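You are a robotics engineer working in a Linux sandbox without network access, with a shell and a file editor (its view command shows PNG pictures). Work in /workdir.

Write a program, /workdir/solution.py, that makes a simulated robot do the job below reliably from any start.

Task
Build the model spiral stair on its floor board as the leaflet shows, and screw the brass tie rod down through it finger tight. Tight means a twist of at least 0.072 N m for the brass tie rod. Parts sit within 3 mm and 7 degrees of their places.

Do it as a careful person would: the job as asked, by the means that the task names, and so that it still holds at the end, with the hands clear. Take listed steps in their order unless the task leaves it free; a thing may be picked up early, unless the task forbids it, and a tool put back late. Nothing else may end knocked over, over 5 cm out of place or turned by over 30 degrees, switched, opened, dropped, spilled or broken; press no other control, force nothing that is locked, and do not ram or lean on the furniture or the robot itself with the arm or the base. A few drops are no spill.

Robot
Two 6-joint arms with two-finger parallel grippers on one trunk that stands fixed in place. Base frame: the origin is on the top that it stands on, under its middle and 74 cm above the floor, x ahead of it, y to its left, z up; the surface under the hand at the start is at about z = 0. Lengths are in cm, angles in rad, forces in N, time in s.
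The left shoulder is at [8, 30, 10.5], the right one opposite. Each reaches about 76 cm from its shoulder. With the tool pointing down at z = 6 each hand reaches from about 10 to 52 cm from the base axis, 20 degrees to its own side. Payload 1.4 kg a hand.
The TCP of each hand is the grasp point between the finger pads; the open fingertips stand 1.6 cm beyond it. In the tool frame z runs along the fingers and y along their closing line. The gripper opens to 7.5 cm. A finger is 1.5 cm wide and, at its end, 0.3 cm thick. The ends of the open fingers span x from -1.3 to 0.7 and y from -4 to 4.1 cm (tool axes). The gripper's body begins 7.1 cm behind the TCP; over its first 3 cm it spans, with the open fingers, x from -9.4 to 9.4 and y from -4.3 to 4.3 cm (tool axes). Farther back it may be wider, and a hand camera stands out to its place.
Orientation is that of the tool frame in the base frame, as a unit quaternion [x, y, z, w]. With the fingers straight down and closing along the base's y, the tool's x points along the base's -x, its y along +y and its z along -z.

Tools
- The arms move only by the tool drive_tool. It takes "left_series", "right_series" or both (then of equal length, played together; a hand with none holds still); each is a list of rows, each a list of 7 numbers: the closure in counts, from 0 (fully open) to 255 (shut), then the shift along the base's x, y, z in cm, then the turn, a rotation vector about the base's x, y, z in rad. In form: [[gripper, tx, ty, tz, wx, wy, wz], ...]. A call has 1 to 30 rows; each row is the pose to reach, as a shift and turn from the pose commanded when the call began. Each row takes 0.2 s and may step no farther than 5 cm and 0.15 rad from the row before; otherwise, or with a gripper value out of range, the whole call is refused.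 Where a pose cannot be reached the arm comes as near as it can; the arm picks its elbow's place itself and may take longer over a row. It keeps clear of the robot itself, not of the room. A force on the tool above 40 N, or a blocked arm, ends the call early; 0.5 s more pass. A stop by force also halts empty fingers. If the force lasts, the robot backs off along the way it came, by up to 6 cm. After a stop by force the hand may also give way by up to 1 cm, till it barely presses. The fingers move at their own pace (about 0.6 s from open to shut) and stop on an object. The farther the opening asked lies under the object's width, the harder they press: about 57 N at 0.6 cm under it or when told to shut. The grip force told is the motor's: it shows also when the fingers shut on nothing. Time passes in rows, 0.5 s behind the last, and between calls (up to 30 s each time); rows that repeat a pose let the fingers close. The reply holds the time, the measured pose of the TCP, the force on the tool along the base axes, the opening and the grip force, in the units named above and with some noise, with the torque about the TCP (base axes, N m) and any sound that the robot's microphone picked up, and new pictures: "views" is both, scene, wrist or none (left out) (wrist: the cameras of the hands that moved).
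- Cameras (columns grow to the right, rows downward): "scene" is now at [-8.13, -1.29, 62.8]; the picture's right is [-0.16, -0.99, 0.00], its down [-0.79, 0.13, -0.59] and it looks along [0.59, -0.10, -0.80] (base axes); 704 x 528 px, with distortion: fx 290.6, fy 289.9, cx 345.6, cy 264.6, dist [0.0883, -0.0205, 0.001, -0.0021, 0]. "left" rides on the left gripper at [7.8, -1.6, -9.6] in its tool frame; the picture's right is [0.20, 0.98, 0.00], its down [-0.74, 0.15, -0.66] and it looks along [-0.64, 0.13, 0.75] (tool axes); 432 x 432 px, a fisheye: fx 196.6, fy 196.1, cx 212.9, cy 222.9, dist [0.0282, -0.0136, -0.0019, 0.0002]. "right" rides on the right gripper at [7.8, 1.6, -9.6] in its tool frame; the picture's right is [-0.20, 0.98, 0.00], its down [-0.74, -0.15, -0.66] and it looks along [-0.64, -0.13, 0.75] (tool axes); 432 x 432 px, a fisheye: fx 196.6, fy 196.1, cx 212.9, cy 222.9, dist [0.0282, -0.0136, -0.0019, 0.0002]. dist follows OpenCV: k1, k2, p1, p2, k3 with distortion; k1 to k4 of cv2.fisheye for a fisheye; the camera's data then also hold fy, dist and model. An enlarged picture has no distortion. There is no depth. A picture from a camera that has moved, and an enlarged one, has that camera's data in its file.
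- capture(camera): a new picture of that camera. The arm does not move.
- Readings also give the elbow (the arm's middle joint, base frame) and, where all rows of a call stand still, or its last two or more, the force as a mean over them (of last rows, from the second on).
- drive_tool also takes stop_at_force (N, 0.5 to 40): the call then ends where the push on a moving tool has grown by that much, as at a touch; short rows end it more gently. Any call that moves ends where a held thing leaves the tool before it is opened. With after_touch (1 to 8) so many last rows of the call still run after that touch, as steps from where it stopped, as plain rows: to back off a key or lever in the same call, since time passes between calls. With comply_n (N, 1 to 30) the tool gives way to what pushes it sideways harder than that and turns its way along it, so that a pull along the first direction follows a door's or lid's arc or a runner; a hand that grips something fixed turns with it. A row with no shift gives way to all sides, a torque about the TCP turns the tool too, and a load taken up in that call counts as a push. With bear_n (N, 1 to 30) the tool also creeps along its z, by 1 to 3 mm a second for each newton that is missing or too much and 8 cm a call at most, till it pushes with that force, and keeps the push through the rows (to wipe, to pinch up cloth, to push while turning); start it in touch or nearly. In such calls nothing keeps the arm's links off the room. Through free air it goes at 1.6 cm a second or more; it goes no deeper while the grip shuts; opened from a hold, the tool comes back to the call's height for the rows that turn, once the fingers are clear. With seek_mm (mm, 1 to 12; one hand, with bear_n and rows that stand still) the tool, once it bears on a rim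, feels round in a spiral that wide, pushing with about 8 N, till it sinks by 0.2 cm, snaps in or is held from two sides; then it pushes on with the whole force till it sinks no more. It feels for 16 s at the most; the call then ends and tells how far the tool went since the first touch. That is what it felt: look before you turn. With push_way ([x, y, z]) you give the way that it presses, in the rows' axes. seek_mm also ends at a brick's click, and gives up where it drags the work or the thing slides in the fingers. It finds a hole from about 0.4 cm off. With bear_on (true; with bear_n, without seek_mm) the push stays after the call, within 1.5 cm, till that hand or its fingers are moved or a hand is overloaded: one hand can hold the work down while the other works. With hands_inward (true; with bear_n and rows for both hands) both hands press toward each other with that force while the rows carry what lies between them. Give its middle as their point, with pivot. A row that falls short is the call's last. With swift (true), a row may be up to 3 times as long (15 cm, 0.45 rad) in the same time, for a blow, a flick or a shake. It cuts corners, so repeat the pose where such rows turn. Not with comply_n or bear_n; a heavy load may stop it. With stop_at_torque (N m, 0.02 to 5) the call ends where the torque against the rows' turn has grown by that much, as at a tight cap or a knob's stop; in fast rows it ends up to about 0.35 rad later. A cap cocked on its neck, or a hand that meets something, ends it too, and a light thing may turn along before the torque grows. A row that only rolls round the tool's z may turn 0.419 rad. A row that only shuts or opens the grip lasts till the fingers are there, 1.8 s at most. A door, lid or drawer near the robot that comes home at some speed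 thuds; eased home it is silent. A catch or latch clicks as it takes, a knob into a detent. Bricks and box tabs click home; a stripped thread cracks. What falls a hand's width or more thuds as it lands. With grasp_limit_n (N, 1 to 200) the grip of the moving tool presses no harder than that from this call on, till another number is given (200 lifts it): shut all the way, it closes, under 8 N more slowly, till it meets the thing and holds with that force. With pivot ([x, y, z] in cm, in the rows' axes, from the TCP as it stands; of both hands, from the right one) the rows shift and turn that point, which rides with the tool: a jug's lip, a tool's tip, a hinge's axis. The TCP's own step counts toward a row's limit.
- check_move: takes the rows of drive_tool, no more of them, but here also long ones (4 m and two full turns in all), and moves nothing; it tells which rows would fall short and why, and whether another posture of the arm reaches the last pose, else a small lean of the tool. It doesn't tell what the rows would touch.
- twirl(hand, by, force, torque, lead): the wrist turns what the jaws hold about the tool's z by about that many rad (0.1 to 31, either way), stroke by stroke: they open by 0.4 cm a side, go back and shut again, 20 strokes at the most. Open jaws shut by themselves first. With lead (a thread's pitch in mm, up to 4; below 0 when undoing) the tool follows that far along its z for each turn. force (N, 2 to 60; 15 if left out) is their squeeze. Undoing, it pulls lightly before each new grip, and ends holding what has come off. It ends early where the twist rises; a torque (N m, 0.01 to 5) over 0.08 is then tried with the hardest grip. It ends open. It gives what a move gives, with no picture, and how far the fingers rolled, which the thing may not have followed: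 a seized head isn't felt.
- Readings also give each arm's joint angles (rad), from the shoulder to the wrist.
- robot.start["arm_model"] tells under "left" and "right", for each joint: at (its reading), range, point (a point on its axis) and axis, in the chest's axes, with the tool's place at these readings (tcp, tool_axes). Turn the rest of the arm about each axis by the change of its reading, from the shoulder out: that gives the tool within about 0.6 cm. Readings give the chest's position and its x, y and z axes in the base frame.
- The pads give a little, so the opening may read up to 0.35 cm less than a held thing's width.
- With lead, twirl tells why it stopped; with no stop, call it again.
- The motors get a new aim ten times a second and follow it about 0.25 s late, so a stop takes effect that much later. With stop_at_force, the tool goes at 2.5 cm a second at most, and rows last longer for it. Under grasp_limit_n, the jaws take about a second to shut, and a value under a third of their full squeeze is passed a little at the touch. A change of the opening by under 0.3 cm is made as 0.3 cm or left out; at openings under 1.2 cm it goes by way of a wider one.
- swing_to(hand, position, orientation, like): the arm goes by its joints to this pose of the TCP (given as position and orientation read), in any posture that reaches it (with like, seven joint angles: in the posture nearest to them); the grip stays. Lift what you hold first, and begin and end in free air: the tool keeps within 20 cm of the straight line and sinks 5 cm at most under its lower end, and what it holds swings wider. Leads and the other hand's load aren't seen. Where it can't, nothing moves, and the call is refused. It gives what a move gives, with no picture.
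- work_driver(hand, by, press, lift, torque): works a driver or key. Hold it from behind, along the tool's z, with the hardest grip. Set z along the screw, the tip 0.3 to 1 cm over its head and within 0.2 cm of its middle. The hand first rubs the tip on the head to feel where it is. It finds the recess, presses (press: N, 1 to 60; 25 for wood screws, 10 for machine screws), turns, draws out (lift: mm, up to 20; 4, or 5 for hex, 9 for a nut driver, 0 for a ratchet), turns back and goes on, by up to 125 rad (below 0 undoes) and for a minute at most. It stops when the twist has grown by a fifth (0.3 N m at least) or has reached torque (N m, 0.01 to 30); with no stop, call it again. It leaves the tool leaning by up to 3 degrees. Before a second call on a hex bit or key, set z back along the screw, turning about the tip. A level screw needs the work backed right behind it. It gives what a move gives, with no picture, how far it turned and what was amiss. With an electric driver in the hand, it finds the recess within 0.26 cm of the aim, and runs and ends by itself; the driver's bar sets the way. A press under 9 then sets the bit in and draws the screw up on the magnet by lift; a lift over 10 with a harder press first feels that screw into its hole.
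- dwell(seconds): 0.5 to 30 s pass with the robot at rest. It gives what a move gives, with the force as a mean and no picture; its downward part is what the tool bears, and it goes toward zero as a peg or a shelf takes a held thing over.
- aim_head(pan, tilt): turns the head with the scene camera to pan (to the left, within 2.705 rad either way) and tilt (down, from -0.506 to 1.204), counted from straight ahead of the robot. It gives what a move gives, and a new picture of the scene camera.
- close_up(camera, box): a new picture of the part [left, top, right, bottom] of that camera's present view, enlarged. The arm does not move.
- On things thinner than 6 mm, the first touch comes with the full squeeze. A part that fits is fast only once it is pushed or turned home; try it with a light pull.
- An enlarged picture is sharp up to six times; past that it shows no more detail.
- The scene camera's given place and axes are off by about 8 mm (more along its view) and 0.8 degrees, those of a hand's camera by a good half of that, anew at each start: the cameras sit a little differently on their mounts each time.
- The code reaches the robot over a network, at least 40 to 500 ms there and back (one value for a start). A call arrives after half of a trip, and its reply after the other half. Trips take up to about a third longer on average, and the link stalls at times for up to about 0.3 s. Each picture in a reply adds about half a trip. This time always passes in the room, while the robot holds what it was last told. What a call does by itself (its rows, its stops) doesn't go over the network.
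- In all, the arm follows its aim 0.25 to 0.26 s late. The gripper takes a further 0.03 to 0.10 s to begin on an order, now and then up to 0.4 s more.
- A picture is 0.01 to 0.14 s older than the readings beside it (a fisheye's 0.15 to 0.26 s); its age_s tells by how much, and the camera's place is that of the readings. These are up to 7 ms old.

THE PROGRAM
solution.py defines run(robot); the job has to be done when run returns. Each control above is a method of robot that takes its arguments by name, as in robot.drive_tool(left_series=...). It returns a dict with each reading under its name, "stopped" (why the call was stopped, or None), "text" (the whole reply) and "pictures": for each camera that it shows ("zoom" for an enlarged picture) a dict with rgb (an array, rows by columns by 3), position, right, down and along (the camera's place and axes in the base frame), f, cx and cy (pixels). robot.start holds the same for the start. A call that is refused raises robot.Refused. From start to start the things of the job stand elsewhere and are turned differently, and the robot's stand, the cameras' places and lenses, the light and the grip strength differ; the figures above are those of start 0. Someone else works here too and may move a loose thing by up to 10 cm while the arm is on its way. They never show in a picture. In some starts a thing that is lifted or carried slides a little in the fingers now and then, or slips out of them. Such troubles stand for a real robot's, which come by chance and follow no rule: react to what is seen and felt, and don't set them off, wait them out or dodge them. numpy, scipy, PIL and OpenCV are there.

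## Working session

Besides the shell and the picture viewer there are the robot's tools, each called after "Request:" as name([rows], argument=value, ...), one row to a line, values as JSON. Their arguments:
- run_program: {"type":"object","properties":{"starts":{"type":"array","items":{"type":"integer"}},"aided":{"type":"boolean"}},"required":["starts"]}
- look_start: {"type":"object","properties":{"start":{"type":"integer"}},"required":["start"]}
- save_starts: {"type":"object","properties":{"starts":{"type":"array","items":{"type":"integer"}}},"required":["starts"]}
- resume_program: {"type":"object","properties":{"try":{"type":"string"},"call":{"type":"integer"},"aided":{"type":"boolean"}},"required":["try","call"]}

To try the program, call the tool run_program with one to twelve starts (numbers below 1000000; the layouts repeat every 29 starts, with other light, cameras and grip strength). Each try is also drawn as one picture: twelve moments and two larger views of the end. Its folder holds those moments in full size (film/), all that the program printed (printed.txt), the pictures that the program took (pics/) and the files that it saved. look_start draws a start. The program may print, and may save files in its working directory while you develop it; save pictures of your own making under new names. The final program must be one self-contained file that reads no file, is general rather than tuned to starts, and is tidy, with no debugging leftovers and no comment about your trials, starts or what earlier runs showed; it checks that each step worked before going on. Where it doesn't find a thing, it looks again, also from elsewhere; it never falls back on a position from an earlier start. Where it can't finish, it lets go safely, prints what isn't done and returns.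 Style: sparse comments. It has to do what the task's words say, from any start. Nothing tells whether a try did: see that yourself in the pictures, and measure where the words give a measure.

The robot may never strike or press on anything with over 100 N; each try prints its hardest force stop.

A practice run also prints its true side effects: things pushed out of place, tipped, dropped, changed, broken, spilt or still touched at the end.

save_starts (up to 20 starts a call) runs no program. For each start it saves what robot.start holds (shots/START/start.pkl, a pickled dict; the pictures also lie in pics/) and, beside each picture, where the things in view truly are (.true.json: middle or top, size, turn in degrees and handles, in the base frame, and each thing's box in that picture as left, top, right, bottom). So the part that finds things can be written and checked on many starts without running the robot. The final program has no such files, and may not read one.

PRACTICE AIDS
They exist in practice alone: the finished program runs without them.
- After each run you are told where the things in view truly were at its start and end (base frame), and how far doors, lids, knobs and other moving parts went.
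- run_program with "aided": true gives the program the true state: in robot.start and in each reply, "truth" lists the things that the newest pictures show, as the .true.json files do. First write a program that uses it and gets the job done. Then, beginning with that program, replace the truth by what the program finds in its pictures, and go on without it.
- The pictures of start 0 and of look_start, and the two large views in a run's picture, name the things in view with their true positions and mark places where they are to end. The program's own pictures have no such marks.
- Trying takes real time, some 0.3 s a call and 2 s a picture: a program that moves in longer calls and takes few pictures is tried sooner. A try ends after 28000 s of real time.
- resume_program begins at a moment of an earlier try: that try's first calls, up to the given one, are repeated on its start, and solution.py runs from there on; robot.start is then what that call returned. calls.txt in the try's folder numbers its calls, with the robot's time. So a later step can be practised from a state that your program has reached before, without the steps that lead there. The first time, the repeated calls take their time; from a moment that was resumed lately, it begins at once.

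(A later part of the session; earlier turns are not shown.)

```bash
cd /workdir; cp /tmp/w/final_060.py solution.py; grep -E "SETBACK|BARRED|CHOSE|skew|TEXT|check |gripped|in hand|near |restage|set down|STOPPED|innovation" runs/063_start189/log.txt | cut -c1-230
```

```text
[34 38s] glance innovation [ 5.38  2.34  2.14 -0.44 -0.2   0.11] 3 3
[37 45s] glance innovation [ -0.22 -12.72   3.43  -0.44  -0.35  -0.76] 3 2
[40 49s] restage tread [   7.63   17.45    0.   -175.46    0.      0.  ] 66.944 [ 35.35  46.71   0.   -49.33   0.     0.  ]
[40 49s] skew 0.2
[40 49s] CHOSE left tread [   7.63   17.45    0.   -175.46    0.      0.  ] grasp yaw 101.459 tilt 0.32 [ 6.11 -0.53  6.14] [ 35.35  46.71   0.   -49.33   0.     0.  ]
[41 49s] check 18 left hand would fall short: row 7, 8, 9, 10, 11, 12, 13, 14, 15, 16, 17, 18 (row 7: the arm would meet the robot's body; short by 0.9 cm and 0.0 rad; no clear p
[41 49s] BARRED check:907 < go:1779 < move:1790 < pick:2020 < step:2238 < advance:2744 < proceed:2781
[42 49s] restage tread [   7.63   17.45    0.   -175.46    0.      0.  ] 67.11 [39.77 38.62  0.   -6.87  0.    0.  ]
[42 49s] skew 0.733
[42 49s] CHOSE left tread [   7.63   17.45    0.   -175.46    0.      0.  ] grasp yaw 132.0 tilt 0.14 [-0.15  0.16  2.13] [39.77 38.62  0.   -6.87  0.    0.  ]
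[45 116s] glance innovation [ 6.92 -2.27  2.09 -0.29 -0.34  0.6 ] 3 3
[47 118s] TEXT left hand out of reach, approached as far as the arm can: row 3 (row 3: the arm would meet the robot's body; short by 1.0 cm and 0.0 rad)
[48 119s] SETBACK the arm fell short send:885 < follow:918 < line:940 < pick:2030 < step:2238 < advance:2744 < proceed:2781 < work:2804
[79 152s] glance innovation [-4.08 -3.51  0.65 -0.07 -0.04 -0.04] 3 3
[87 163s] restage tread [   7.63   17.45    0.   -175.46    0.      0.  ] 64.006 [36.36 44.88  0.    6.22  0.    0.  ]
[87 163s] skew 0.733
[87 163s] CHOSE left tread [   7.63   17.45    0.   -175.46    0.      0.  ] grasp yaw 132.0 tilt 0.28 [-0.29  0.32  2.1 ] [36.36 44.88  0.    6.22  0.    0.  ]
[90 200s] glance innovation [ 0.85 -1.61  1.33 -0.3   0.07 -0.2 ] 2 2
[92 202s] TEXT left hand out of reach, approached as far as the arm can: row 3 (row 3: the arm would meet the robot's body; short by 0.8 cm and 0.0 rad)
[93 203s] SETBACK the arm fell short send:885 < follow:918 < line:940 < pick:2030 < step:2238 < advance:2744 < proceed:2781 < work:2804
[127 239s] glance innovation [ 0.4   5.28 -0.55 -0.48 -0.48 -0.03] 3 3
[133 245s] glance innovation [-1.21 -3.26  0.58  0.    0.03  0.17] 3 3
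[141 256s] restage tread [   7.63   17.46    0.   -175.44    0.      0.  ] 68.21 [  13.36   10.33    0.   -149.48    0.      0.  ]
[141 256s] skew 0.314
[141 256s] CHOSE right tread [   7.63   17.46    0.   -175.44    0.      0.  ] grasp yaw -72.0 tilt 0.56 [-0.28  0.87  2.17] [  13.36   10.33    0.   -149.48    0.      0.  ]
[146 294s] check 18 right hand would fall short: row 6, 7, 8, 9, 10, 11, 12, 13, 14, 15, 16, 17, 18 (row 6: the arm would meet the robot's body; short by 0.4 cm and 0.0 rad; no cle
[146 294s] BARRED check:907 < go:1779 < move:1790 < pick:2020 < step:2238 < advance:2744 < proceed:2781
[150 304s] restage tread [   7.63   17.46    0.   -175.44    0.      0.  ] 75.016 [ 35.35  44.54   0.   -52.04   0.     0.  ]
[150 304s] skew 0.733
[150 304s] CHOSE left tread [   7.63   17.46    0.   -175.44    0.      0.  ] grasp yaw 132.0 tilt 0.0 [-0.   0.   2.2] [ 35.35  44.54   0.   -52.04   0.     0.  ]
[151 304s] check 22 left hand would fall short: row 16 (row 16: the arm would meet the robot's body; short by 0.6 cm and 0.017 rad; another posture of the arm reaches the last pose
[151 304s] BARRED check:907 < go:1779 < move:1790 < pick:2020 < step:2238 < advance:2744 < proceed:2781
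[152 304s] restage tread [   7.63   17.46    0.   -175.44    0.      0.  ] 75.423 [  11.11   12.75    0.   -150.45    0.      0.  ]
[152 304s] skew 0.524
[152 304s] CHOSE right tread [   7.63   17.46    0.   -175.44    0.      0.  ] grasp yaw -60.0 tilt 0.56 [-0.46  0.79  2.17] [  11.11   12.75    0.   -150.45    0.      0.  ]
[153 304s] check 18 right hand would fall short: row 7, 8, 9, 10, 11, 12, 13, 14, 15, 16, 17, 18 (row 7: the arm would meet the robot's body; short by 2.3 cm and 0.0 rad; no clear 
[153 304s] BARRED check:907 < go:1779 < move:1790 < pick:2020 < step:2238 < advance:2744 < proceed:2781
[154 304s] restage tread [   7.63   17.46    0.   -175.44    0.      0.  ] 75.596 [  13.26   10.47    0.   -143.51    0.      0.  ]
[154 304s] skew 0.105
[154 304s] CHOSE right tread [   7.63   17.46    0.   -175.44    0.      0.  ] grasp yaw -84.0 tilt 0.56 [-0.1   0.91  2.17] [  13.26   10.47    0.   -143.51    0.      0.  ]
[155 304s] check 18 right hand would fall short: row 6, 7, 8, 9, 10, 11, 12, 13, 14, 15, 16, 17, 18 (row 6: the arm would meet the robot's body; short by 0.4 cm and 0.0 rad; no cle
[155 304s] BARRED check:907 < go:1779 < move:1790 < pick:2020 < step:2238 < advance:2744 < proceed:2781
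[156 304s] restage tread [   7.63   17.46    0.   -175.44    0.      0.  ] 75.872 [  17.76   -6.96    0.   -151.7     0.      0.  ]
[156 304s] skew 0.942
[156 304s] CHOSE right tread [   7.63   17.46    0.   -175.44    0.      0.  ] grasp yaw 144.0 tilt 0.42 [-0.5   0.36  1.91] [  17.76   -6.96    0.   -151.7     0.      0.  ]
[157 304s] check 18 right hand would fall short: row 6, 7, 8, 9, 10, 11, 12, 13, 14, 15, 16, 17, 18 (row 6: the arm would meet the robot's body; short by 1.4 cm and 0.0 rad; no cle
[157 304s] BARRED check:907 < go:1779 < move:1790 < pick:2020 < step:2238 < advance:2744 < proceed:2781
[158 304s] restage tread [   7.63   17.46    0.   -175.44    0.      0.  ] 80.682 [39.88 41.94  0.   -7.41  0.    0.  ]
[158 304s] skew 0.942
[158 304s] CHOSE left tread [   7.63   17.46    0.   -175.44    0.      0.  ] grasp yaw 144.0 tilt 0.28 [-0.35  0.25  1.85] [39.88 41.94  0.   -7.41  0.    0.  ]
[161 464s] glance innovation [ 7.34 -0.08  1.98 -0.52 -0.19  0.22] 3 3
[163 466s] TEXT left hand out of reach, approached as far as the arm can: row 3 (row 3: the arm would meet the robot's body; short by 1.5 cm and 0.0 rad)
[164 467s] SETBACK the arm fell short send:885 < follow:918 < line:940 < pick:2030 < step:2238 < advance:2744 < proceed:2781 < work:2804
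[180 476s] restage tread [   7.63   17.46    0.   -175.45    0.      0.  ] 9.72 [ 39.06  46.91   0.   -42.85   0.     0.  ]
[180 476s] skew 0.2
[180 476s] CHOSE left tread [   7.63   17.46    0.   -175.45    0.      0.  ] grasp yaw 101.459 tilt 0.32 [ 6.11 -0.53  6.14] [ 39.06  46.91   0.   -42.85   0.     0.  ]
[185 520s] check 22 left hand would fall short: row 11, 12, 13, 14, 15, 16, 17, 18, 19, 20, 21, 22 (row 11: the arm would meet the robot's body; short by 0.8 cm and 0.0 rad; no cle
[185 520s] BARRED check:907 < go:1779 < move:1790 < pick:2020 < step:2238 < advance:2744 < proceed:2781
[188 526s] restage tread [   7.63   17.46    0.   -175.45    0.      0.  ] 63.885 [39.03 43.38  0.   16.82  0.    0.  ]
[188 526s] skew 0.524
[188 526s] CHOSE left tread [   7.63   17.46    0.   -175.45    0.      0.  ] grasp yaw 120.0 tilt 0.14 [-0.11  0.19  2.13] [39.03 43.38  0.   16.82  0.    0.  ]
[191 563s] glance innovation [ 6.54 -4.51  3.46 -0.63 -0.34  0.8 ] 2 2
[195 566s] near [ 0.53 -0.46 -0.76 -0.03  0.3  -0.59] 0.962
[202 578s] gripped 1.89 28.7 [ 1.53 -3.04  2.09 -1.85 -0.86  0.04]
[205 581s] in hand [ 0.44 -0.93  0.69 -0.29  0.03  2.35] 0.92 1.89
[205 581s] set down [0. 0. 1.] [39.03 43.38  0.  ] 0
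[210 592s] in hand [-3.81 -0.88 -1.29 -0.24 -2.19 -0.  ] 0.955 1.89
[215 601s] glance innovation [-2.37 -3.7   2.11  0.04  0.24  0.02] 3 3
[215 601s] BARRED choose:2933 < step:2236 < advance:2744 < proceed:2781
```

```bash
cd /workdir; for s in 192 37 45 113 40; do echo == $s; grep -E "SETBACK|BARRED|CHOSE|skew|TEXT|check |gripped|in hand|near |restage|set down|STOPPED|route" runs/063_start$s/log.txt | cut -c1-210; done
```

```text
== 192
[26 25s] route left 1 [[30.0, 16.0, 12.0]]
[29 39s] route left 1 [[46.0, 20.0, 12.0]]
[32 44s] route left 2 [[19.0, 44.0, 19.0], [8.0, 48.0, 17.0]]
[36 56s] route left 1 [[23.0, 52.0, 25.0]]
[39 62s] restage tread [  5.83  42.71   0.   -10.35   0.     0.  ] 10.802 [34.39 50.51  0.   41.53  0.    0.  ]
[39 62s] skew 0.2
[39 62s] CHOSE left tread [  5.83  42.71   0.   -10.35   0.     0.  ] grasp yaw 101.459 tilt 0.32 [ 6.04 -0.22  6.39] [34.39 50.51  0.   41.53  0.    0.  ]
[39 62s] route left 1 [[12.0, 41.0, 10.0]]
[46 100s] near [ 0.24 -0.38 -2.09 -0.57 -0.39  0.16] 0.929
[50 109s] gripped 0.32 32.4 [ 0.01 -0.68 -0.65 -1.11  0.25 -0.21]
[53 111s] in hand [ 0.6  -0.87 -4.27 -1.08 -4.1  -1.92] 0.959 0.32
[53 111s] set down [0. 0. 1.] [34.39 50.51  0.  ] 0
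[53 111s] route left 2 [[33.0, 53.0, 14.0], [39.0, 54.0, 10.0]]
[57 118s] in hand [ 0.5  -0.2   0.8   0.09  0.13  0.1 ] 0.93 0.32
[62 128s] BARRED choose:2933 < step:2236 < advance:2744 < proceed:2781
[63 131s] route left 1 [[22.0, 52.0, 24.0]]
== 37
[27 21s] restage tread [ 13.86 -23.84   0.   -34.2    0.     0.  ] 8.414 [  29.12  -45.68    0.   -163.92    0.      0.  ]
[27 21s] skew 0.1
[27 21s] CHOSE right tread [ 13.86 -23.84   0.   -34.2    0.     0.  ] grasp yaw 95.73 tilt 0.0 [ 6.04 -0.4   6.29] [  29.12  -45.68    0.   -163.92    0.      0.  ]
[27 21s] route right 1 [[28.0, -7.0, 12.0]]
[30 60s] route right 1 [[19.0, -28.0, 10.0]]
[37 66s] near [ 0.07 -0.69 -0.54 -0.06  0.04 -0.1 ] 0.951
[40 71s] gripped 0.32 29.0 [-0.3  -0.13  0.75 -0.4   0.26  0.09]
[43 73s] in hand [-0.2   2.09 -2.13 -2.08 -0.12 -0.  ] 0.937 0.32
[43 73s] set down [0. 0. 1.] [ 29.12 -45.68   0.  ] 0
[43 73s] route right 2 [[21.0, -36.0, 13.0], [23.0, -47.0, 10.0]]
[48 81s] in hand [-0.85 -1.2   0.2  -0.05  0.07  0.13] 0.94 0.32
[53 89s] BARRED choose:2933 < step:2236 < advance:2744 < proceed:2781
[53 89s] route right 1 [[23.0, -53.0, 25.0]]
== 45
[28 23s] route left 1 [[30.0, 32.0, 25.0]]
[32 34s] route left 1 [[18.0, 45.0, 24.0]]
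[36 39s] route left 1 [[22.0, 53.0, 26.0]]
[39 43s] restage tread [11.91 21.28  0.   18.6   0.    0.  ] 8.956 [ 21.1   13.09   0.   130.31   0.     0.  ]
[39 43s] skew 0.0
[39 43s] CHOSE left tread [11.91 21.28  0.   18.6   0.    0.  ] grasp yaw -90.0 tilt 0.16 [6.   0.32 6.35] [ 21.1   13.09   0.   130.31   0.     0.  ]
[39 43s] route left 1 [[17.0, 23.0, 10.0]]
[46 82s] near [-0.59  0.47 -0.21  0.34  0.89 -0.05] 0.941
[51 92s] gripped 0.31 29.2 [-0.72  0.26  0.44  0.13  0.57  0.03]
[54 94s] in hand [ 0.21  1.98 -1.99  1.6   0.39 -0.35] 0.936 0.31
[54 94s] set down [0. 0. 1.] [21.1  13.09  0.  ] 0
[54 94s] route left 2 [[19.0, 21.0, 14.0], [17.0, 17.0, 10.0]]
[58 101s] in hand [ 1.37 -3.02  0.31 -0.07  0.19 -0.01] 0.96 0.31
[63 110s] BARRED choose:2933 < step:2236 < advance:2744 < proceed:2781
[63 110s] route left 1 [[22.0, 53.0, 26.0]]
== 113
[25 25s] route left 1 [[30.0, 16.0, 12.0]]
[29 37s] route left 1 [[27.0, 39.0, 18.0]]
[32 43s] route left 1 [[22.0, 54.0, 26.0]]
[35 48s] restage tread [15.6  34.07  0.   99.    0.    0.  ] 10.03 [ 12.65   4.47   0.   -79.52   0.     0.  ]
[35 48s] skew -0.2
[35 48s] CHOSE left tread [15.6  34.07  0.   99.    0.    0.  ] grasp yaw -101.459 tilt 0.16 [6.09 0.47 6.22] [ 12.65   4.47   0.   -79.52   0.     0.  ]
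[35 48s] route left 1 [[14.0, 40.0, 10.0]]
[42 85s] near [-0.86 -0.81  1.64 -0.45  0.29  0.1 ] 0.94
[48 97s] gripped 0.32 29.8 [-0.58  0.72 -0.58  0.84  0.64  0.1 ]
[51 99s] in hand [-0.42  0.68 -1.26  0.3   1.71 -2.24] 0.928 0.32
[51 99s] set down [0. 0. 1.] [12.65  4.47  0.  ] 0
[51 99s] route left 2 [[13.0, 35.0, 14.0], [14.0, -1.0, 10.0]]
[56 109s] in hand [-2.09  2.06 -0.12  0.29  0.02  0.05] 0.93 0.32
[61 119s] BARRED choose:2933 < step:2236 < advance:2744 < proceed:2781
[62 122s] route left 1 [[22.0, 54.0, 26.0]]
== 40
[27 22s] restage tread [ 15.06 -25.44   0.   -35.91   0.     0.  ] 7.732 [  26.18  -32.97    0.   -147.33    0.      0.  ]
[27 22s] skew 0.0
[27 22s] CHOSE right tread [ 15.06 -25.44   0.   -35.91   0.     0.  ] grasp yaw 90.0 tilt 0.16 [ 6.   -0.47  6.22] [  26.18  -32.97    0.   -147.33    0.      0.  ]
[27 22s] route right 1 [[33.0, -10.0, 13.0]]
[31 63s] route right 1 [[20.0, -29.0, 10.0]]
[38 70s] near [-0.18 -0.71 -0.25 -0.74  0.3  -0.77] 0.937
[42 77s] gripped 0.32 32.3 [ 0.42 -0.56 -0.54 -0.85  0.74 -0.18]
[45 79s] in hand [-1.64 -0.35 -1.26 -1.15  0.56  1.94] 0.924 0.32
[45 79s] set down [0. 0. 1.] [ 26.18 -32.97   0.  ] 0
[45 79s] route right 2 [[22.0, -34.0, 12.0], [21.0, -36.0, 10.0]]
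[46 79s] check 22 right hand would fall short: row 3, 4 (row 3: the arm would meet the robot's body; short by 0.5 cm and 0.14 rad; another posture of the arm reaches the last pos
[46 79s] BARRED check:907 < go:1779 < move:1790 < set_down:2222 < advance:2762 < proceed:2781
[46 79s] set down [0. 0. 1.] [ 26.18 -32.97   0.  ] 1
[46 79s] route right 2 [[22.0, -34.0, 12.0], [21.0, -36.0, 10.0]]
[47 79s] check 22 right hand would fall short: row 3, 4 (row 3: the arm would meet the robot's body; short by 0.5 cm and 0.14 rad; another posture of the arm reaches the last pos
[47 79s] BARRED check:907 < go:1779 < move:1790 < set_down:2222 < advance:2762 < proceed:2781
[47 79s] set down [0. 0. 1.] [ 15.06 -25.44   0.  ] 2
[47 79s] route right 1 [[20.0, -29.0, 10.0]]
[51 82s] in hand [ 0.29  0.08 -0.19  0.01  0.02 -0.02] 0.911 0.32
[56 90s] route right 1 [[22.0, -56.0, 26.0]]
[59 96s] restage tread [ 15.06 -25.44   0.   -35.91   0.     0.  ] 7.679 [  22.05  -45.17    0.   -163.96    0.      0.  ]
[59 96s] skew 0.0
[59 96s] CHOSE right tread [ 15.06 -25.44   0.   -35.91   0.     0.  ] grasp yaw 90.0 tilt 0.16 [ 6.   -0.47  6.22] [  22.05  -45.17    0.   -163.96    0.      0.  ]
[59 96s] route right 1 [[20.0, -29.0, 10.0]]
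[66 134s] near [ 0.42 -0.33 -0.76 -0.76  0.6  -0.84] 0.945
[70 142s] gripped 0.32 33.0 [-0.64 -0.52 -0.58 -0.63  0.39 -0.42]
[73 144s] in hand [-2.01 -0.4  -0.94 -0.76  0.57  2.15] 0.932 0.32
[73 144s] set down [0. 0. 1.] [ 22.05 -45.17   0.  ] 0
[73 144s] route right 2 [[16.0, -38.0, 13.0], [16.0, -46.0, 10.0]]
[77 152s] in hand [ 0.31 -0.87  0.06  0.02  0.02  0.04] 0.925 0.32
[82 160s] BARRED choose:2933 < step:2236 < advance:2744 < proceed:2781
[82 160s] route right 1 [[22.0, -56.0, 26.0]]
```

```bash
cd /workdir; ls; ls src dev; wc -l src/*.py solution.py; diff solution.py /tmp/w/final_060.py && echo same; cat build.sh
```

```text
__pycache__
build.sh
dev
pics
runs
shots
solution.py
src
start0
dev:
F1.pkl
P1.pkl
P2.pkl
an1.py
an10.py
an11.py
an12.py
an13.py
an14.py
an15.py
an16.py
an17.py
an18.py
an19.py
an2.py
an20.py
an21.py
an22.py
an23.py
an24.py
an25.py
an26.py
an27.py
an28.py
an29.py
an3.py
an30.py
an31.py
an32.py
an33.py
an34.py
an35.py
an36.py
an37.py
an38.py
an39.py
an4.py
an40.py
an41.py
an42.py
an5.py
an50.py
an51.py
an52.py
an53.py
an54.py
an55.py
an56.py
an57.py
an6.py
an60.py
an61.py
an62.py
an63.py
an64.py
an65.py
an66.py
an67.py
an68.py
an69.py
an7.py
an70.py
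an71.py
an72.py
an73.py
an74.py
an75.py
an76.py
an77.py
an78.py
an79.py
an8.py
an80.py
an81.py
an82.py
an83.py
an84.py
an85.py
an86.py
an9.py
ba.py
base0.py
base1.py
cal2.py
calib.py
col_rod.py
dbg.py
ed.py
exp1.py
exp2.py
exp3.py
final.py
head.py
kin.py
lib.py
mod0.py
mod1.py
mont.py
stalls.py
t.py
undef.py
vis.py

src:
a_geom.py
b_vis.py
c_models.py
c_search.py
d_arm.py
e_plan.py
f_1world.py
f_2moves.py
f_3stack.py
f_4rod.py
f_5screw.py
f_6job.py
x_exp10.py
x_exp11.py
x_exp12.py
x_exp13.py
x_exp14.py
x_exp15.py
x_exp16.py
x_exp17.py
x_exp18.py
x_exp19.py
x_exp20.py
x_exp21.py
x_exp22.py
x_exp23.py
x_exp24.py
x_exp25.py
x_exp26.py
x_exp27.py
x_exp28.py
x_exp4.py
x_exp5.py
x_exp6.py
x_exp7.py
x_exp8.py
x_exp9.py
x_full.py
z_dbg.py
   111 src/a_geom.py
   262 src/b_vis.py
   119 src/c_models.py
   171 src/c_search.py
   363 src/d_arm.py
   228 src/e_plan.py
   497 src/f_1world.py
   151 src/f_2moves.py
   336 src/f_3stack.py
   311 src/f_4rod.py
   181 src/f_5screw.py
   102 src/f_6job.py
    71 src/x_exp10.py
    68 src/x_exp11.py
    34 src/x_exp12.py
    26 src/x_exp13.py
    25 src/x_exp14.py
    30 src/x_exp15.py
    20 src/x_exp16.py
    20 src/x_exp17.py
    13 src/x_exp18.py
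    12 src/x_exp19.py
    11 src/x_exp20.py
    12 src/x_exp21.py
    35 src/x_exp22.py
    40 src/x_exp23.py
    42 src/x_exp24.py
    49 src/x_exp25.py
    14 src/x_exp26.py
    38 src/x_exp27.py
    18 src/x_exp28.py
    80 src/x_exp4.py
    21 src/x_exp5.py
    15 src/x_exp6.py
    40 src/x_exp7.py
    25 src/x_exp8.py
    27 src/x_exp9.py
     5 src/x_full.py
    91 src/z_dbg.py
  2741 solution.py
  6455 total
same
#!/bin/bash
# usage: build.sh [experiment file]
cd /workdir/src
cat a_geom.py b_vis.py c_models.py c_search.py d_arm.py $(ls e_*.py f_*.py 2>/dev/null) z_dbg.py $1 > ../solution.py
python3 -m py_compile ../solution.py
```

```bash
cd /workdir; cat src/e_plan.py
```

```text
# ---------------------------------------------------------------- keeping clear

@functools.lru_cache(None)
def hand_shape(side, gap):
    """Six-sided blocks that hold the fingers, the gripper and its camera: their planes and their corners."""
    g, cam = gap / 2, 1.7 if side == 'right' else -1.7
    fingers = np.vstack([block([-0.7, 0.45], [-g - 0.25, g + 0.25], [1.6]), block([-6.5, 0.45], [-g - 2.4, g + 2.4], [-4.8])])
    pieces = [fingers, block([-8.5, 0.7], [-g - 2.5, g + 2.5], [-7, -4.6]), block([-9.4, 0.9], [-4.5, 4.5], [-10.1, -6.3]),
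              block([-9, -1], [-4, 4], [-17, -10]), block([-1, 7], [cam / 2 - 1.3, cam / 2 + 1.3], [-14.5, -10]),
              block([6.4, 10], [cam - 1.7, cam + 1.7], [-12, -8.4])]
    solids = [Solid(points, HAND) for points in pieces]
    return np.vstack([s.normals for s in solids]), np.hstack([s.offsets for s in solids]), np.vstack(pieces)


def hand_distance(points, shape):
    outside = np.maximum(points @ shape[0].T - shape[1], 0)
    return np.sqrt(np.square(outside).reshape(len(points), len(shape[1]) // 6, 6).sum(2).min(1))


def strung(a, b, radius):
    n = int(np.linalg.norm(np.subtract(b, a)) / (0.6 * radius)) + 2
    return np.c_[np.linspace(a, b, n), np.full(n, radius)]


class Room:
    """Obstacles as balls, over a floor that things not yet seen may reach up to, and in front of the leaning leaflets."""
    CLUTTER, LEAFLET_SLOPE = 2.5, 0.5

    def __init__(self, balls, body, floor, back, bases):
        self.balls, self.body, self.floor, self.back, self.bases = balls, body, floor, back, bases

    def clearance(self, arm, qs, gap, load=None):
        return self.distances(arm, qs, gap, load).min(0)

    def distances(self, arm, qs, gap, load=None, low=False):
        """The least distances from other things and from the robot itself, at each row of joint angles.
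        With low, fingers and load may go down to the table."""
        T, joints = arm.links(np.atleast_2d(qs))
        R, p = T[:, :3, :3], T[:, :3, 3]
        shape = hand_shape(arm.side, round(gap, 1))
        corners = shape[2] if load is None else np.vstack([load[:, :3], shape[2]])
        span = np.linalg.norm(corners - [0, 0, -6], axis=1).max() + 4
        along = np.linspace(0, 1, 6)[:, None, None]
        upper, *fore = (joints[:, k] + along * (joints[:, k + 1] - joints[:, k]) for k in range(4))

        def beside(balls, limb, radius):
            tall = balls[balls[:, 2] + balls[:, 3] > limb[..., 2].min() - 10]
            return (cdist(limb.reshape(-1, 3), tall[:, :3]) - tall[:, 3]).min(1, initial=10).reshape(len(limb), -1).min(0) - radius

        def distance(balls):
            least = np.full(len(T), 4.0)
            i, j = np.nonzero(cdist(p - 6 * R[:, :, 2], balls[:, :3]) - balls[:, 3] < span)
            local = np.einsum('nk,nkl->nl', balls[j, :3] - p[i], R[i])
            apart = hand_distance(local, shape)
            if load is not None and len(local):
                apart = np.minimum(apart, cdist(local, load[:, :3]).min(1) - load[0, 3])
            np.minimum.at(least, i, apart - balls[j, 3])
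            return np.minimum(least, beside(balls, np.vstack(fore), 4.2))

        # The robot keeps its hand cameras wide of the arms' bases.
        lens = np.linspace([9.8, 2, -11.1], [10.5, 2, -5], 3) * [1, -np.sign(arm.chain.base[1]), 1] @ R.transpose(0, 2, 1) + p[:, None]
        lens[..., 2] = np.maximum(lens[..., 2] - 8.6, 0)
        lens = (np.linalg.norm(lens[:, None] - self.bases[:, None], axis=3) - [7.4, 5.9, 4.4]).min((1, 2))
        folded = hand_distance(np.einsum('snk,nkl->snl', upper - p, R).reshape(-1, 3), shape).reshape(6, -1).min(0) - 4.0
        outer = np.hstack([corners @ R.transpose(0, 2, 1) + p[:, None], joints[:, 4:] + [3.8, 0, -2]])
        others = [distance(self.balls), beside(self.balls, upper[2:], 5.4),
                  outer[:, -33 if low else 0:, 2].min(1) - (self.CLUTTER if low else self.floor),
                  (self.back + self.LEAFLET_SLOPE * outer[..., 2] - outer[..., 0]).min(1)]
        return np.array([np.min(others, 0), np.min([distance(self.body), lens, folded], 0)])

    def route(self, arm, goal, gap, load=None):
        """Corners of a free path through joint space, or None."""
        start = arm.joints
        rng = np.random.default_rng(1)
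        ends = np.array([start, goal])
        at_ends = self.clearance(arm, ends, gap, load)

        def apart(A, B):
            return (cdist(arm.chain.fk(A)[:, :3, 3], arm.chain.fk(B)[:, :3, 3]) + 12 * cdist(A, B, 'chebyshev'))

        def free(qs, margin):
            need = np.minimum(margin, (at_ends - 0.3 + 0.12 * apart(qs, ends)).min(1))
            return self.clearance(arm, qs, gap, load) >= need

        for margin, count in ((2.5, 0), (2.5, 250), (2.0, 600), (1.2, 900)):
            share = np.clip(rng.uniform(-0.5, 1.5, (count, 1)), 0, 1)
            T = arm.chain.fk(start + share * (goal - start))
            spread = rng.choice([3, 6, 12], count)[:, None]
            T[:, :3, 3] += np.c_[rng.normal(size=(count, 2)) * spread, rng.uniform(0, 14, count)]
            out = rz(np.arctan2(T[:, 1, 3] - arm.chain.base[1], T[:, 0, 3] - arm.chain.base[0]))
            T[:, :3, :3] = (out @ about(1, -rng.uniform(0, 0.5, count)) @ rz(rng.normal(size=count) * 0.3)
                            @ out.transpose(0, 2, 1) @ T[:, :3, :3])
            vias = arm.chain.ik(T)
            vias = vias[arm.chain.spare(vias) > 0.06]
            nodes = np.vstack([ends, vias[free(vias, margin + 0.3)][:200] if len(vias) else vias])
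            cost = apart(nodes, nodes) + 8
            checked = set()
            for _ in range(350):
                lengths, before = dijkstra(cost, indices=1, return_predecessors=True)
                if np.isinf(lengths[0]):
                    break
                way = [0]
                while way[-1] != 1:
                    way.append(before[way[-1]])
                for a, b in zip(way, way[1:]):
                    if (a, b) not in checked:
                        if not free(np.linspace(nodes[a], nodes[b], 2 + int(cost[a, b] / 2)), margin).all():
                            cost[a, b] = cost[b, a] = np.inf
                            break
                        checked.add((a, b))
                else:
                    return nodes[way[1:]]
        return None


# ---------------------------------------------------------------- grasps

Grasps = collections.namedtuple('Grasps', 'poses cost puts')


def standing_grasps(kind):
    """All ways to take a standing part: tool poses in the part's frame, each with a cost of its own.
    Those by the handrail serve only to move it to a better place."""
    tilts = np.linspace(-0.42, 0.7, 9)
    yaw, tilt = (a.ravel() for a in np.meshgrid(np.radians(np.arange(0, 360, 12)), tilts))
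    middle, half = np.mean(kind.fan), np.ptp(kind.fan) / 2
    over_plate = np.abs(np.abs(wrap(yaw - middle)) - np.pi / 2) < half + 0.55
    height = np.where(over_plate, 0.6, 0.35) + np.maximum(0, -0.29 * np.cos(tilt) - 1.29 * np.sin(tilt))
    corner = np.c_[-0.4 * np.cos(yaw), -0.4 * np.sin(yaw), height]
    T = np.array([pose(R, c - R @ [0.4, 0, 1.6]) for R, c in zip(tool_axes(yaw, tilt), corner)])
    railing = kind.balls[kind.balls[:, 2] > 0.8]
    railing = railing[np.hypot(railing[:, 0], railing[:, 1]) > 4, :3]
    room = np.array([min(hand_distance(apply(inv(raised(t, h)), railing), hand_shape(side, OPEN)).min()
                         for h in (0, 1.5, 3) for side in ('left', 'right')) for t in T])
    hidden = np.clip(np.abs(wrap(yaw + np.pi - middle + 0.25)) - 1.7, 0, 2)
    cost = 3 * np.abs(tilt - 0.42) + 6 * np.clip(0.27 - tilt, 0, 1) + 0.6 * over_plate + 0.9 * hidden + 1 / np.clip(room, 0.1, 2.5)

    leans = np.linspace(-1, 1, 9) * (0.64 if kind is TREAD else 0.3)
    side, lean, skew = (a.ravel() for a in np.meshgrid([-np.pi / 2, np.pi / 2], leans, np.linspace(-0.2, 0.2, 5)))
    rail = [pose(R, polar(6, *kind.post) - R @ [-0.4, 0, 0.5]) for R in tool_axes(kind.post[0] + side + skew, lean)]
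    puts = [inv(squaring(kind, grasp)) @ grasp for grasp in rail]
    hub, cost = T[room > 0.7], np.r_[cost[room > 0.7], 5 + 2 * np.abs(lean) + 15 * np.abs(skew)]
    return Grasps(np.vstack([hub, rail]), cost, np.vstack([hub, puts]))


def squaring(kind, grasp):
    """How a standing part turns about its post as the fingers shut on its handrail."""
    post, R = polar(6, *kind.post), rz(wrap(2 * (math.atan2(grasp[1, 1], grasp[0, 1]) - kind.post[0])) / 2)
    return pose(R, post - R @ post)


def finger_room(tool, points, gap=OPEN, heights=(0, 0.7, 1.5, 3, 5)):
    """The least distance of the fingers from these points, with the tool at these heights over its pose."""
    local = apply(inv(tool), points - np.multiply.outer(heights, UP)[:, None])
    return min((local @ s.normals.T - s.offsets).max(-1).min() for s in gripper_model(gap))


def setting(kind, grasp):
    """The pose over its place in which a part so held is let go, as near upright as the hand can bring it; and the cost."""
    leans = tool_axes(0, np.linspace(-0.7, 0.8, 16))[:, None] @ about(0, np.linspace(-0.6, 0.6, 13))
    ups = leans[..., 2, :].reshape(-1, 3) @ grasp[:3, :3].T
    hand = np.vstack([hand_shape(side, OPEN)[2][-32:] for side in ('left', 'right')])
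    part, fingers, body = ((points @ ups.T).min(0) for points in (kind.skin, apply(grasp, FINGERTIPS), apply(grasp, hand)))
    height = np.max([-part, 0.4 - fingers, Room.CLUTTER + 0.4 - body], 0)
    cost = 6 * np.square(np.arccos(np.clip(ups[:, 2], -1, 1))) + 2.5 * (height + part)
    return pose(onto(ups[cost.argmin()], UP), height[cost.argmin()] * UP), cost.min()


def fallen_grasps(kind, T):
    """Ways to take a part that lies at T by its hub or its post, each with the tool's pose for putting it on its feet."""
    turns = tool_axes(*(a.ravel() for a in np.meshgrid(*[np.radians(np.arange(0, 360, 10))] * 2)))
    sites = [(z * UP, 2.4) for z in (0.75, 1.15)] + [(polar(6, kind.post[0], z), 0.7) for z in (1.5, 2.8, 4.2)]
    poses, costs, puts, skin = [], [], [], apply(T, kind.skin)
    for (site, width), R in itertools.product(sites, turns[(T[:3, :3] @ turns)[:, 2, 2] < -0.7]):
        grasp = pose(R, site - R @ [-0.3, 0, 0.95])
        if apply(T @ grasp, FINGERTIPS)[:, 2].min() < 0.1 or finger_room(T @ grasp, skin, width, [0]) < 0.08:
            continue
        room = finger_room(T @ grasp, skin)
        if room > 0.15:
            rest, cost = setting(kind, grasp)
            poses.append(grasp)
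            puts.append(rest @ grasp)
            costs.append(cost + 0.4 / room + 1.5 * by_rail(grasp) + 2 * (finger_room(puts[-1], kind.skin) < 0.1))
    return Grasps(np.reshape(poses, (-1, 4, 4)), np.array(costs), np.reshape(puts, (-1, 4, 4)))


def by_rail(grasps):
    return np.hypot(grasps[..., 0, 3], grasps[..., 1, 3]) > 4


def hover(grasps):
    """How far the hand goes straight down to a part, and up with it."""
    return np.where(by_rail(grasps), 4.0, 8.0)


GRASPS = {kind: standing_grasps(kind) for kind in (TREAD, LANDING)}
FINGERTIPS = np.vstack([s.points for s in gripper_model(OPEN)])


def effort(arm, room, stages, grasps, heights=0, leeway=0, shyness=8):
    """How awkward each grasp is while its part goes through these poses; infinite where it can't be done. Leeway, from 0 to 1,
    gives up the margins. Shyness weighs a close pass of the robot itself, which the robot judges by its readings alone."""
    tools = np.array(stages)[:, None] @ grasps
    tools[..., 2, 3] += heights
    qs = arm.solve(tools)
    spare = arm.chain.spare(qs).min(0) + 0.1 * leeway
    clear, own = np.zeros((2, len(grasps)))
    ok = spare > 0.07
    for q in arm.barred:
        ok &= np.abs(qs - q).max(2).min(0) > 0.07
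    if ok.any():
        clear[ok], own[ok] = room.distances(arm, qs[:, ok].reshape(-1, 6), OPEN, low=True).reshape(2, len(stages), -1).min(1)
    clear = np.minimum(clear + 0.45 * leeway, own + 0.5)
    reach = np.linalg.norm(stages[0][:2, 3] - arm.chain.base[:2])
    cost = 0.25 / np.clip(spare, 0.01, 0.4) + 2 / np.clip(clear, 0.01, 3) + (max(reach - 34, 0) / 9) ** 2
    return np.where(ok & (clear > 0.2), cost + shyness * np.maximum(1.8 - own, 0), np.inf)


def lift_effort(arm, room, T, grasps, leeway=0):
    """As effort, with more where something would hide the part's hub from the hand's camera."""
    cost = effort(arm, room, [T] * 3, grasps, np.outer([0, 0.4, 1], hover(grasps)), leeway, 100)
    ok, hub = np.isfinite(cost), apply(T, HUB_MIDDLE)
    near = room.balls[np.linalg.norm(room.balls[:, :3] - hub, axis=1) < 15]
    if ok.any() and len(near):
        sightlines = np.linspace(hub, (raised(T, 2.5) @ grasps[ok] @ arm.camera.T)[:, :3, 3], 10)
        free = (cdist(sightlines.reshape(-1, 3), near[:, :3]) - near[:, 3]).min(1).reshape(10, -1).min(0)
        cost[ok] += 5 * (free < 0.4)
    return cost
```

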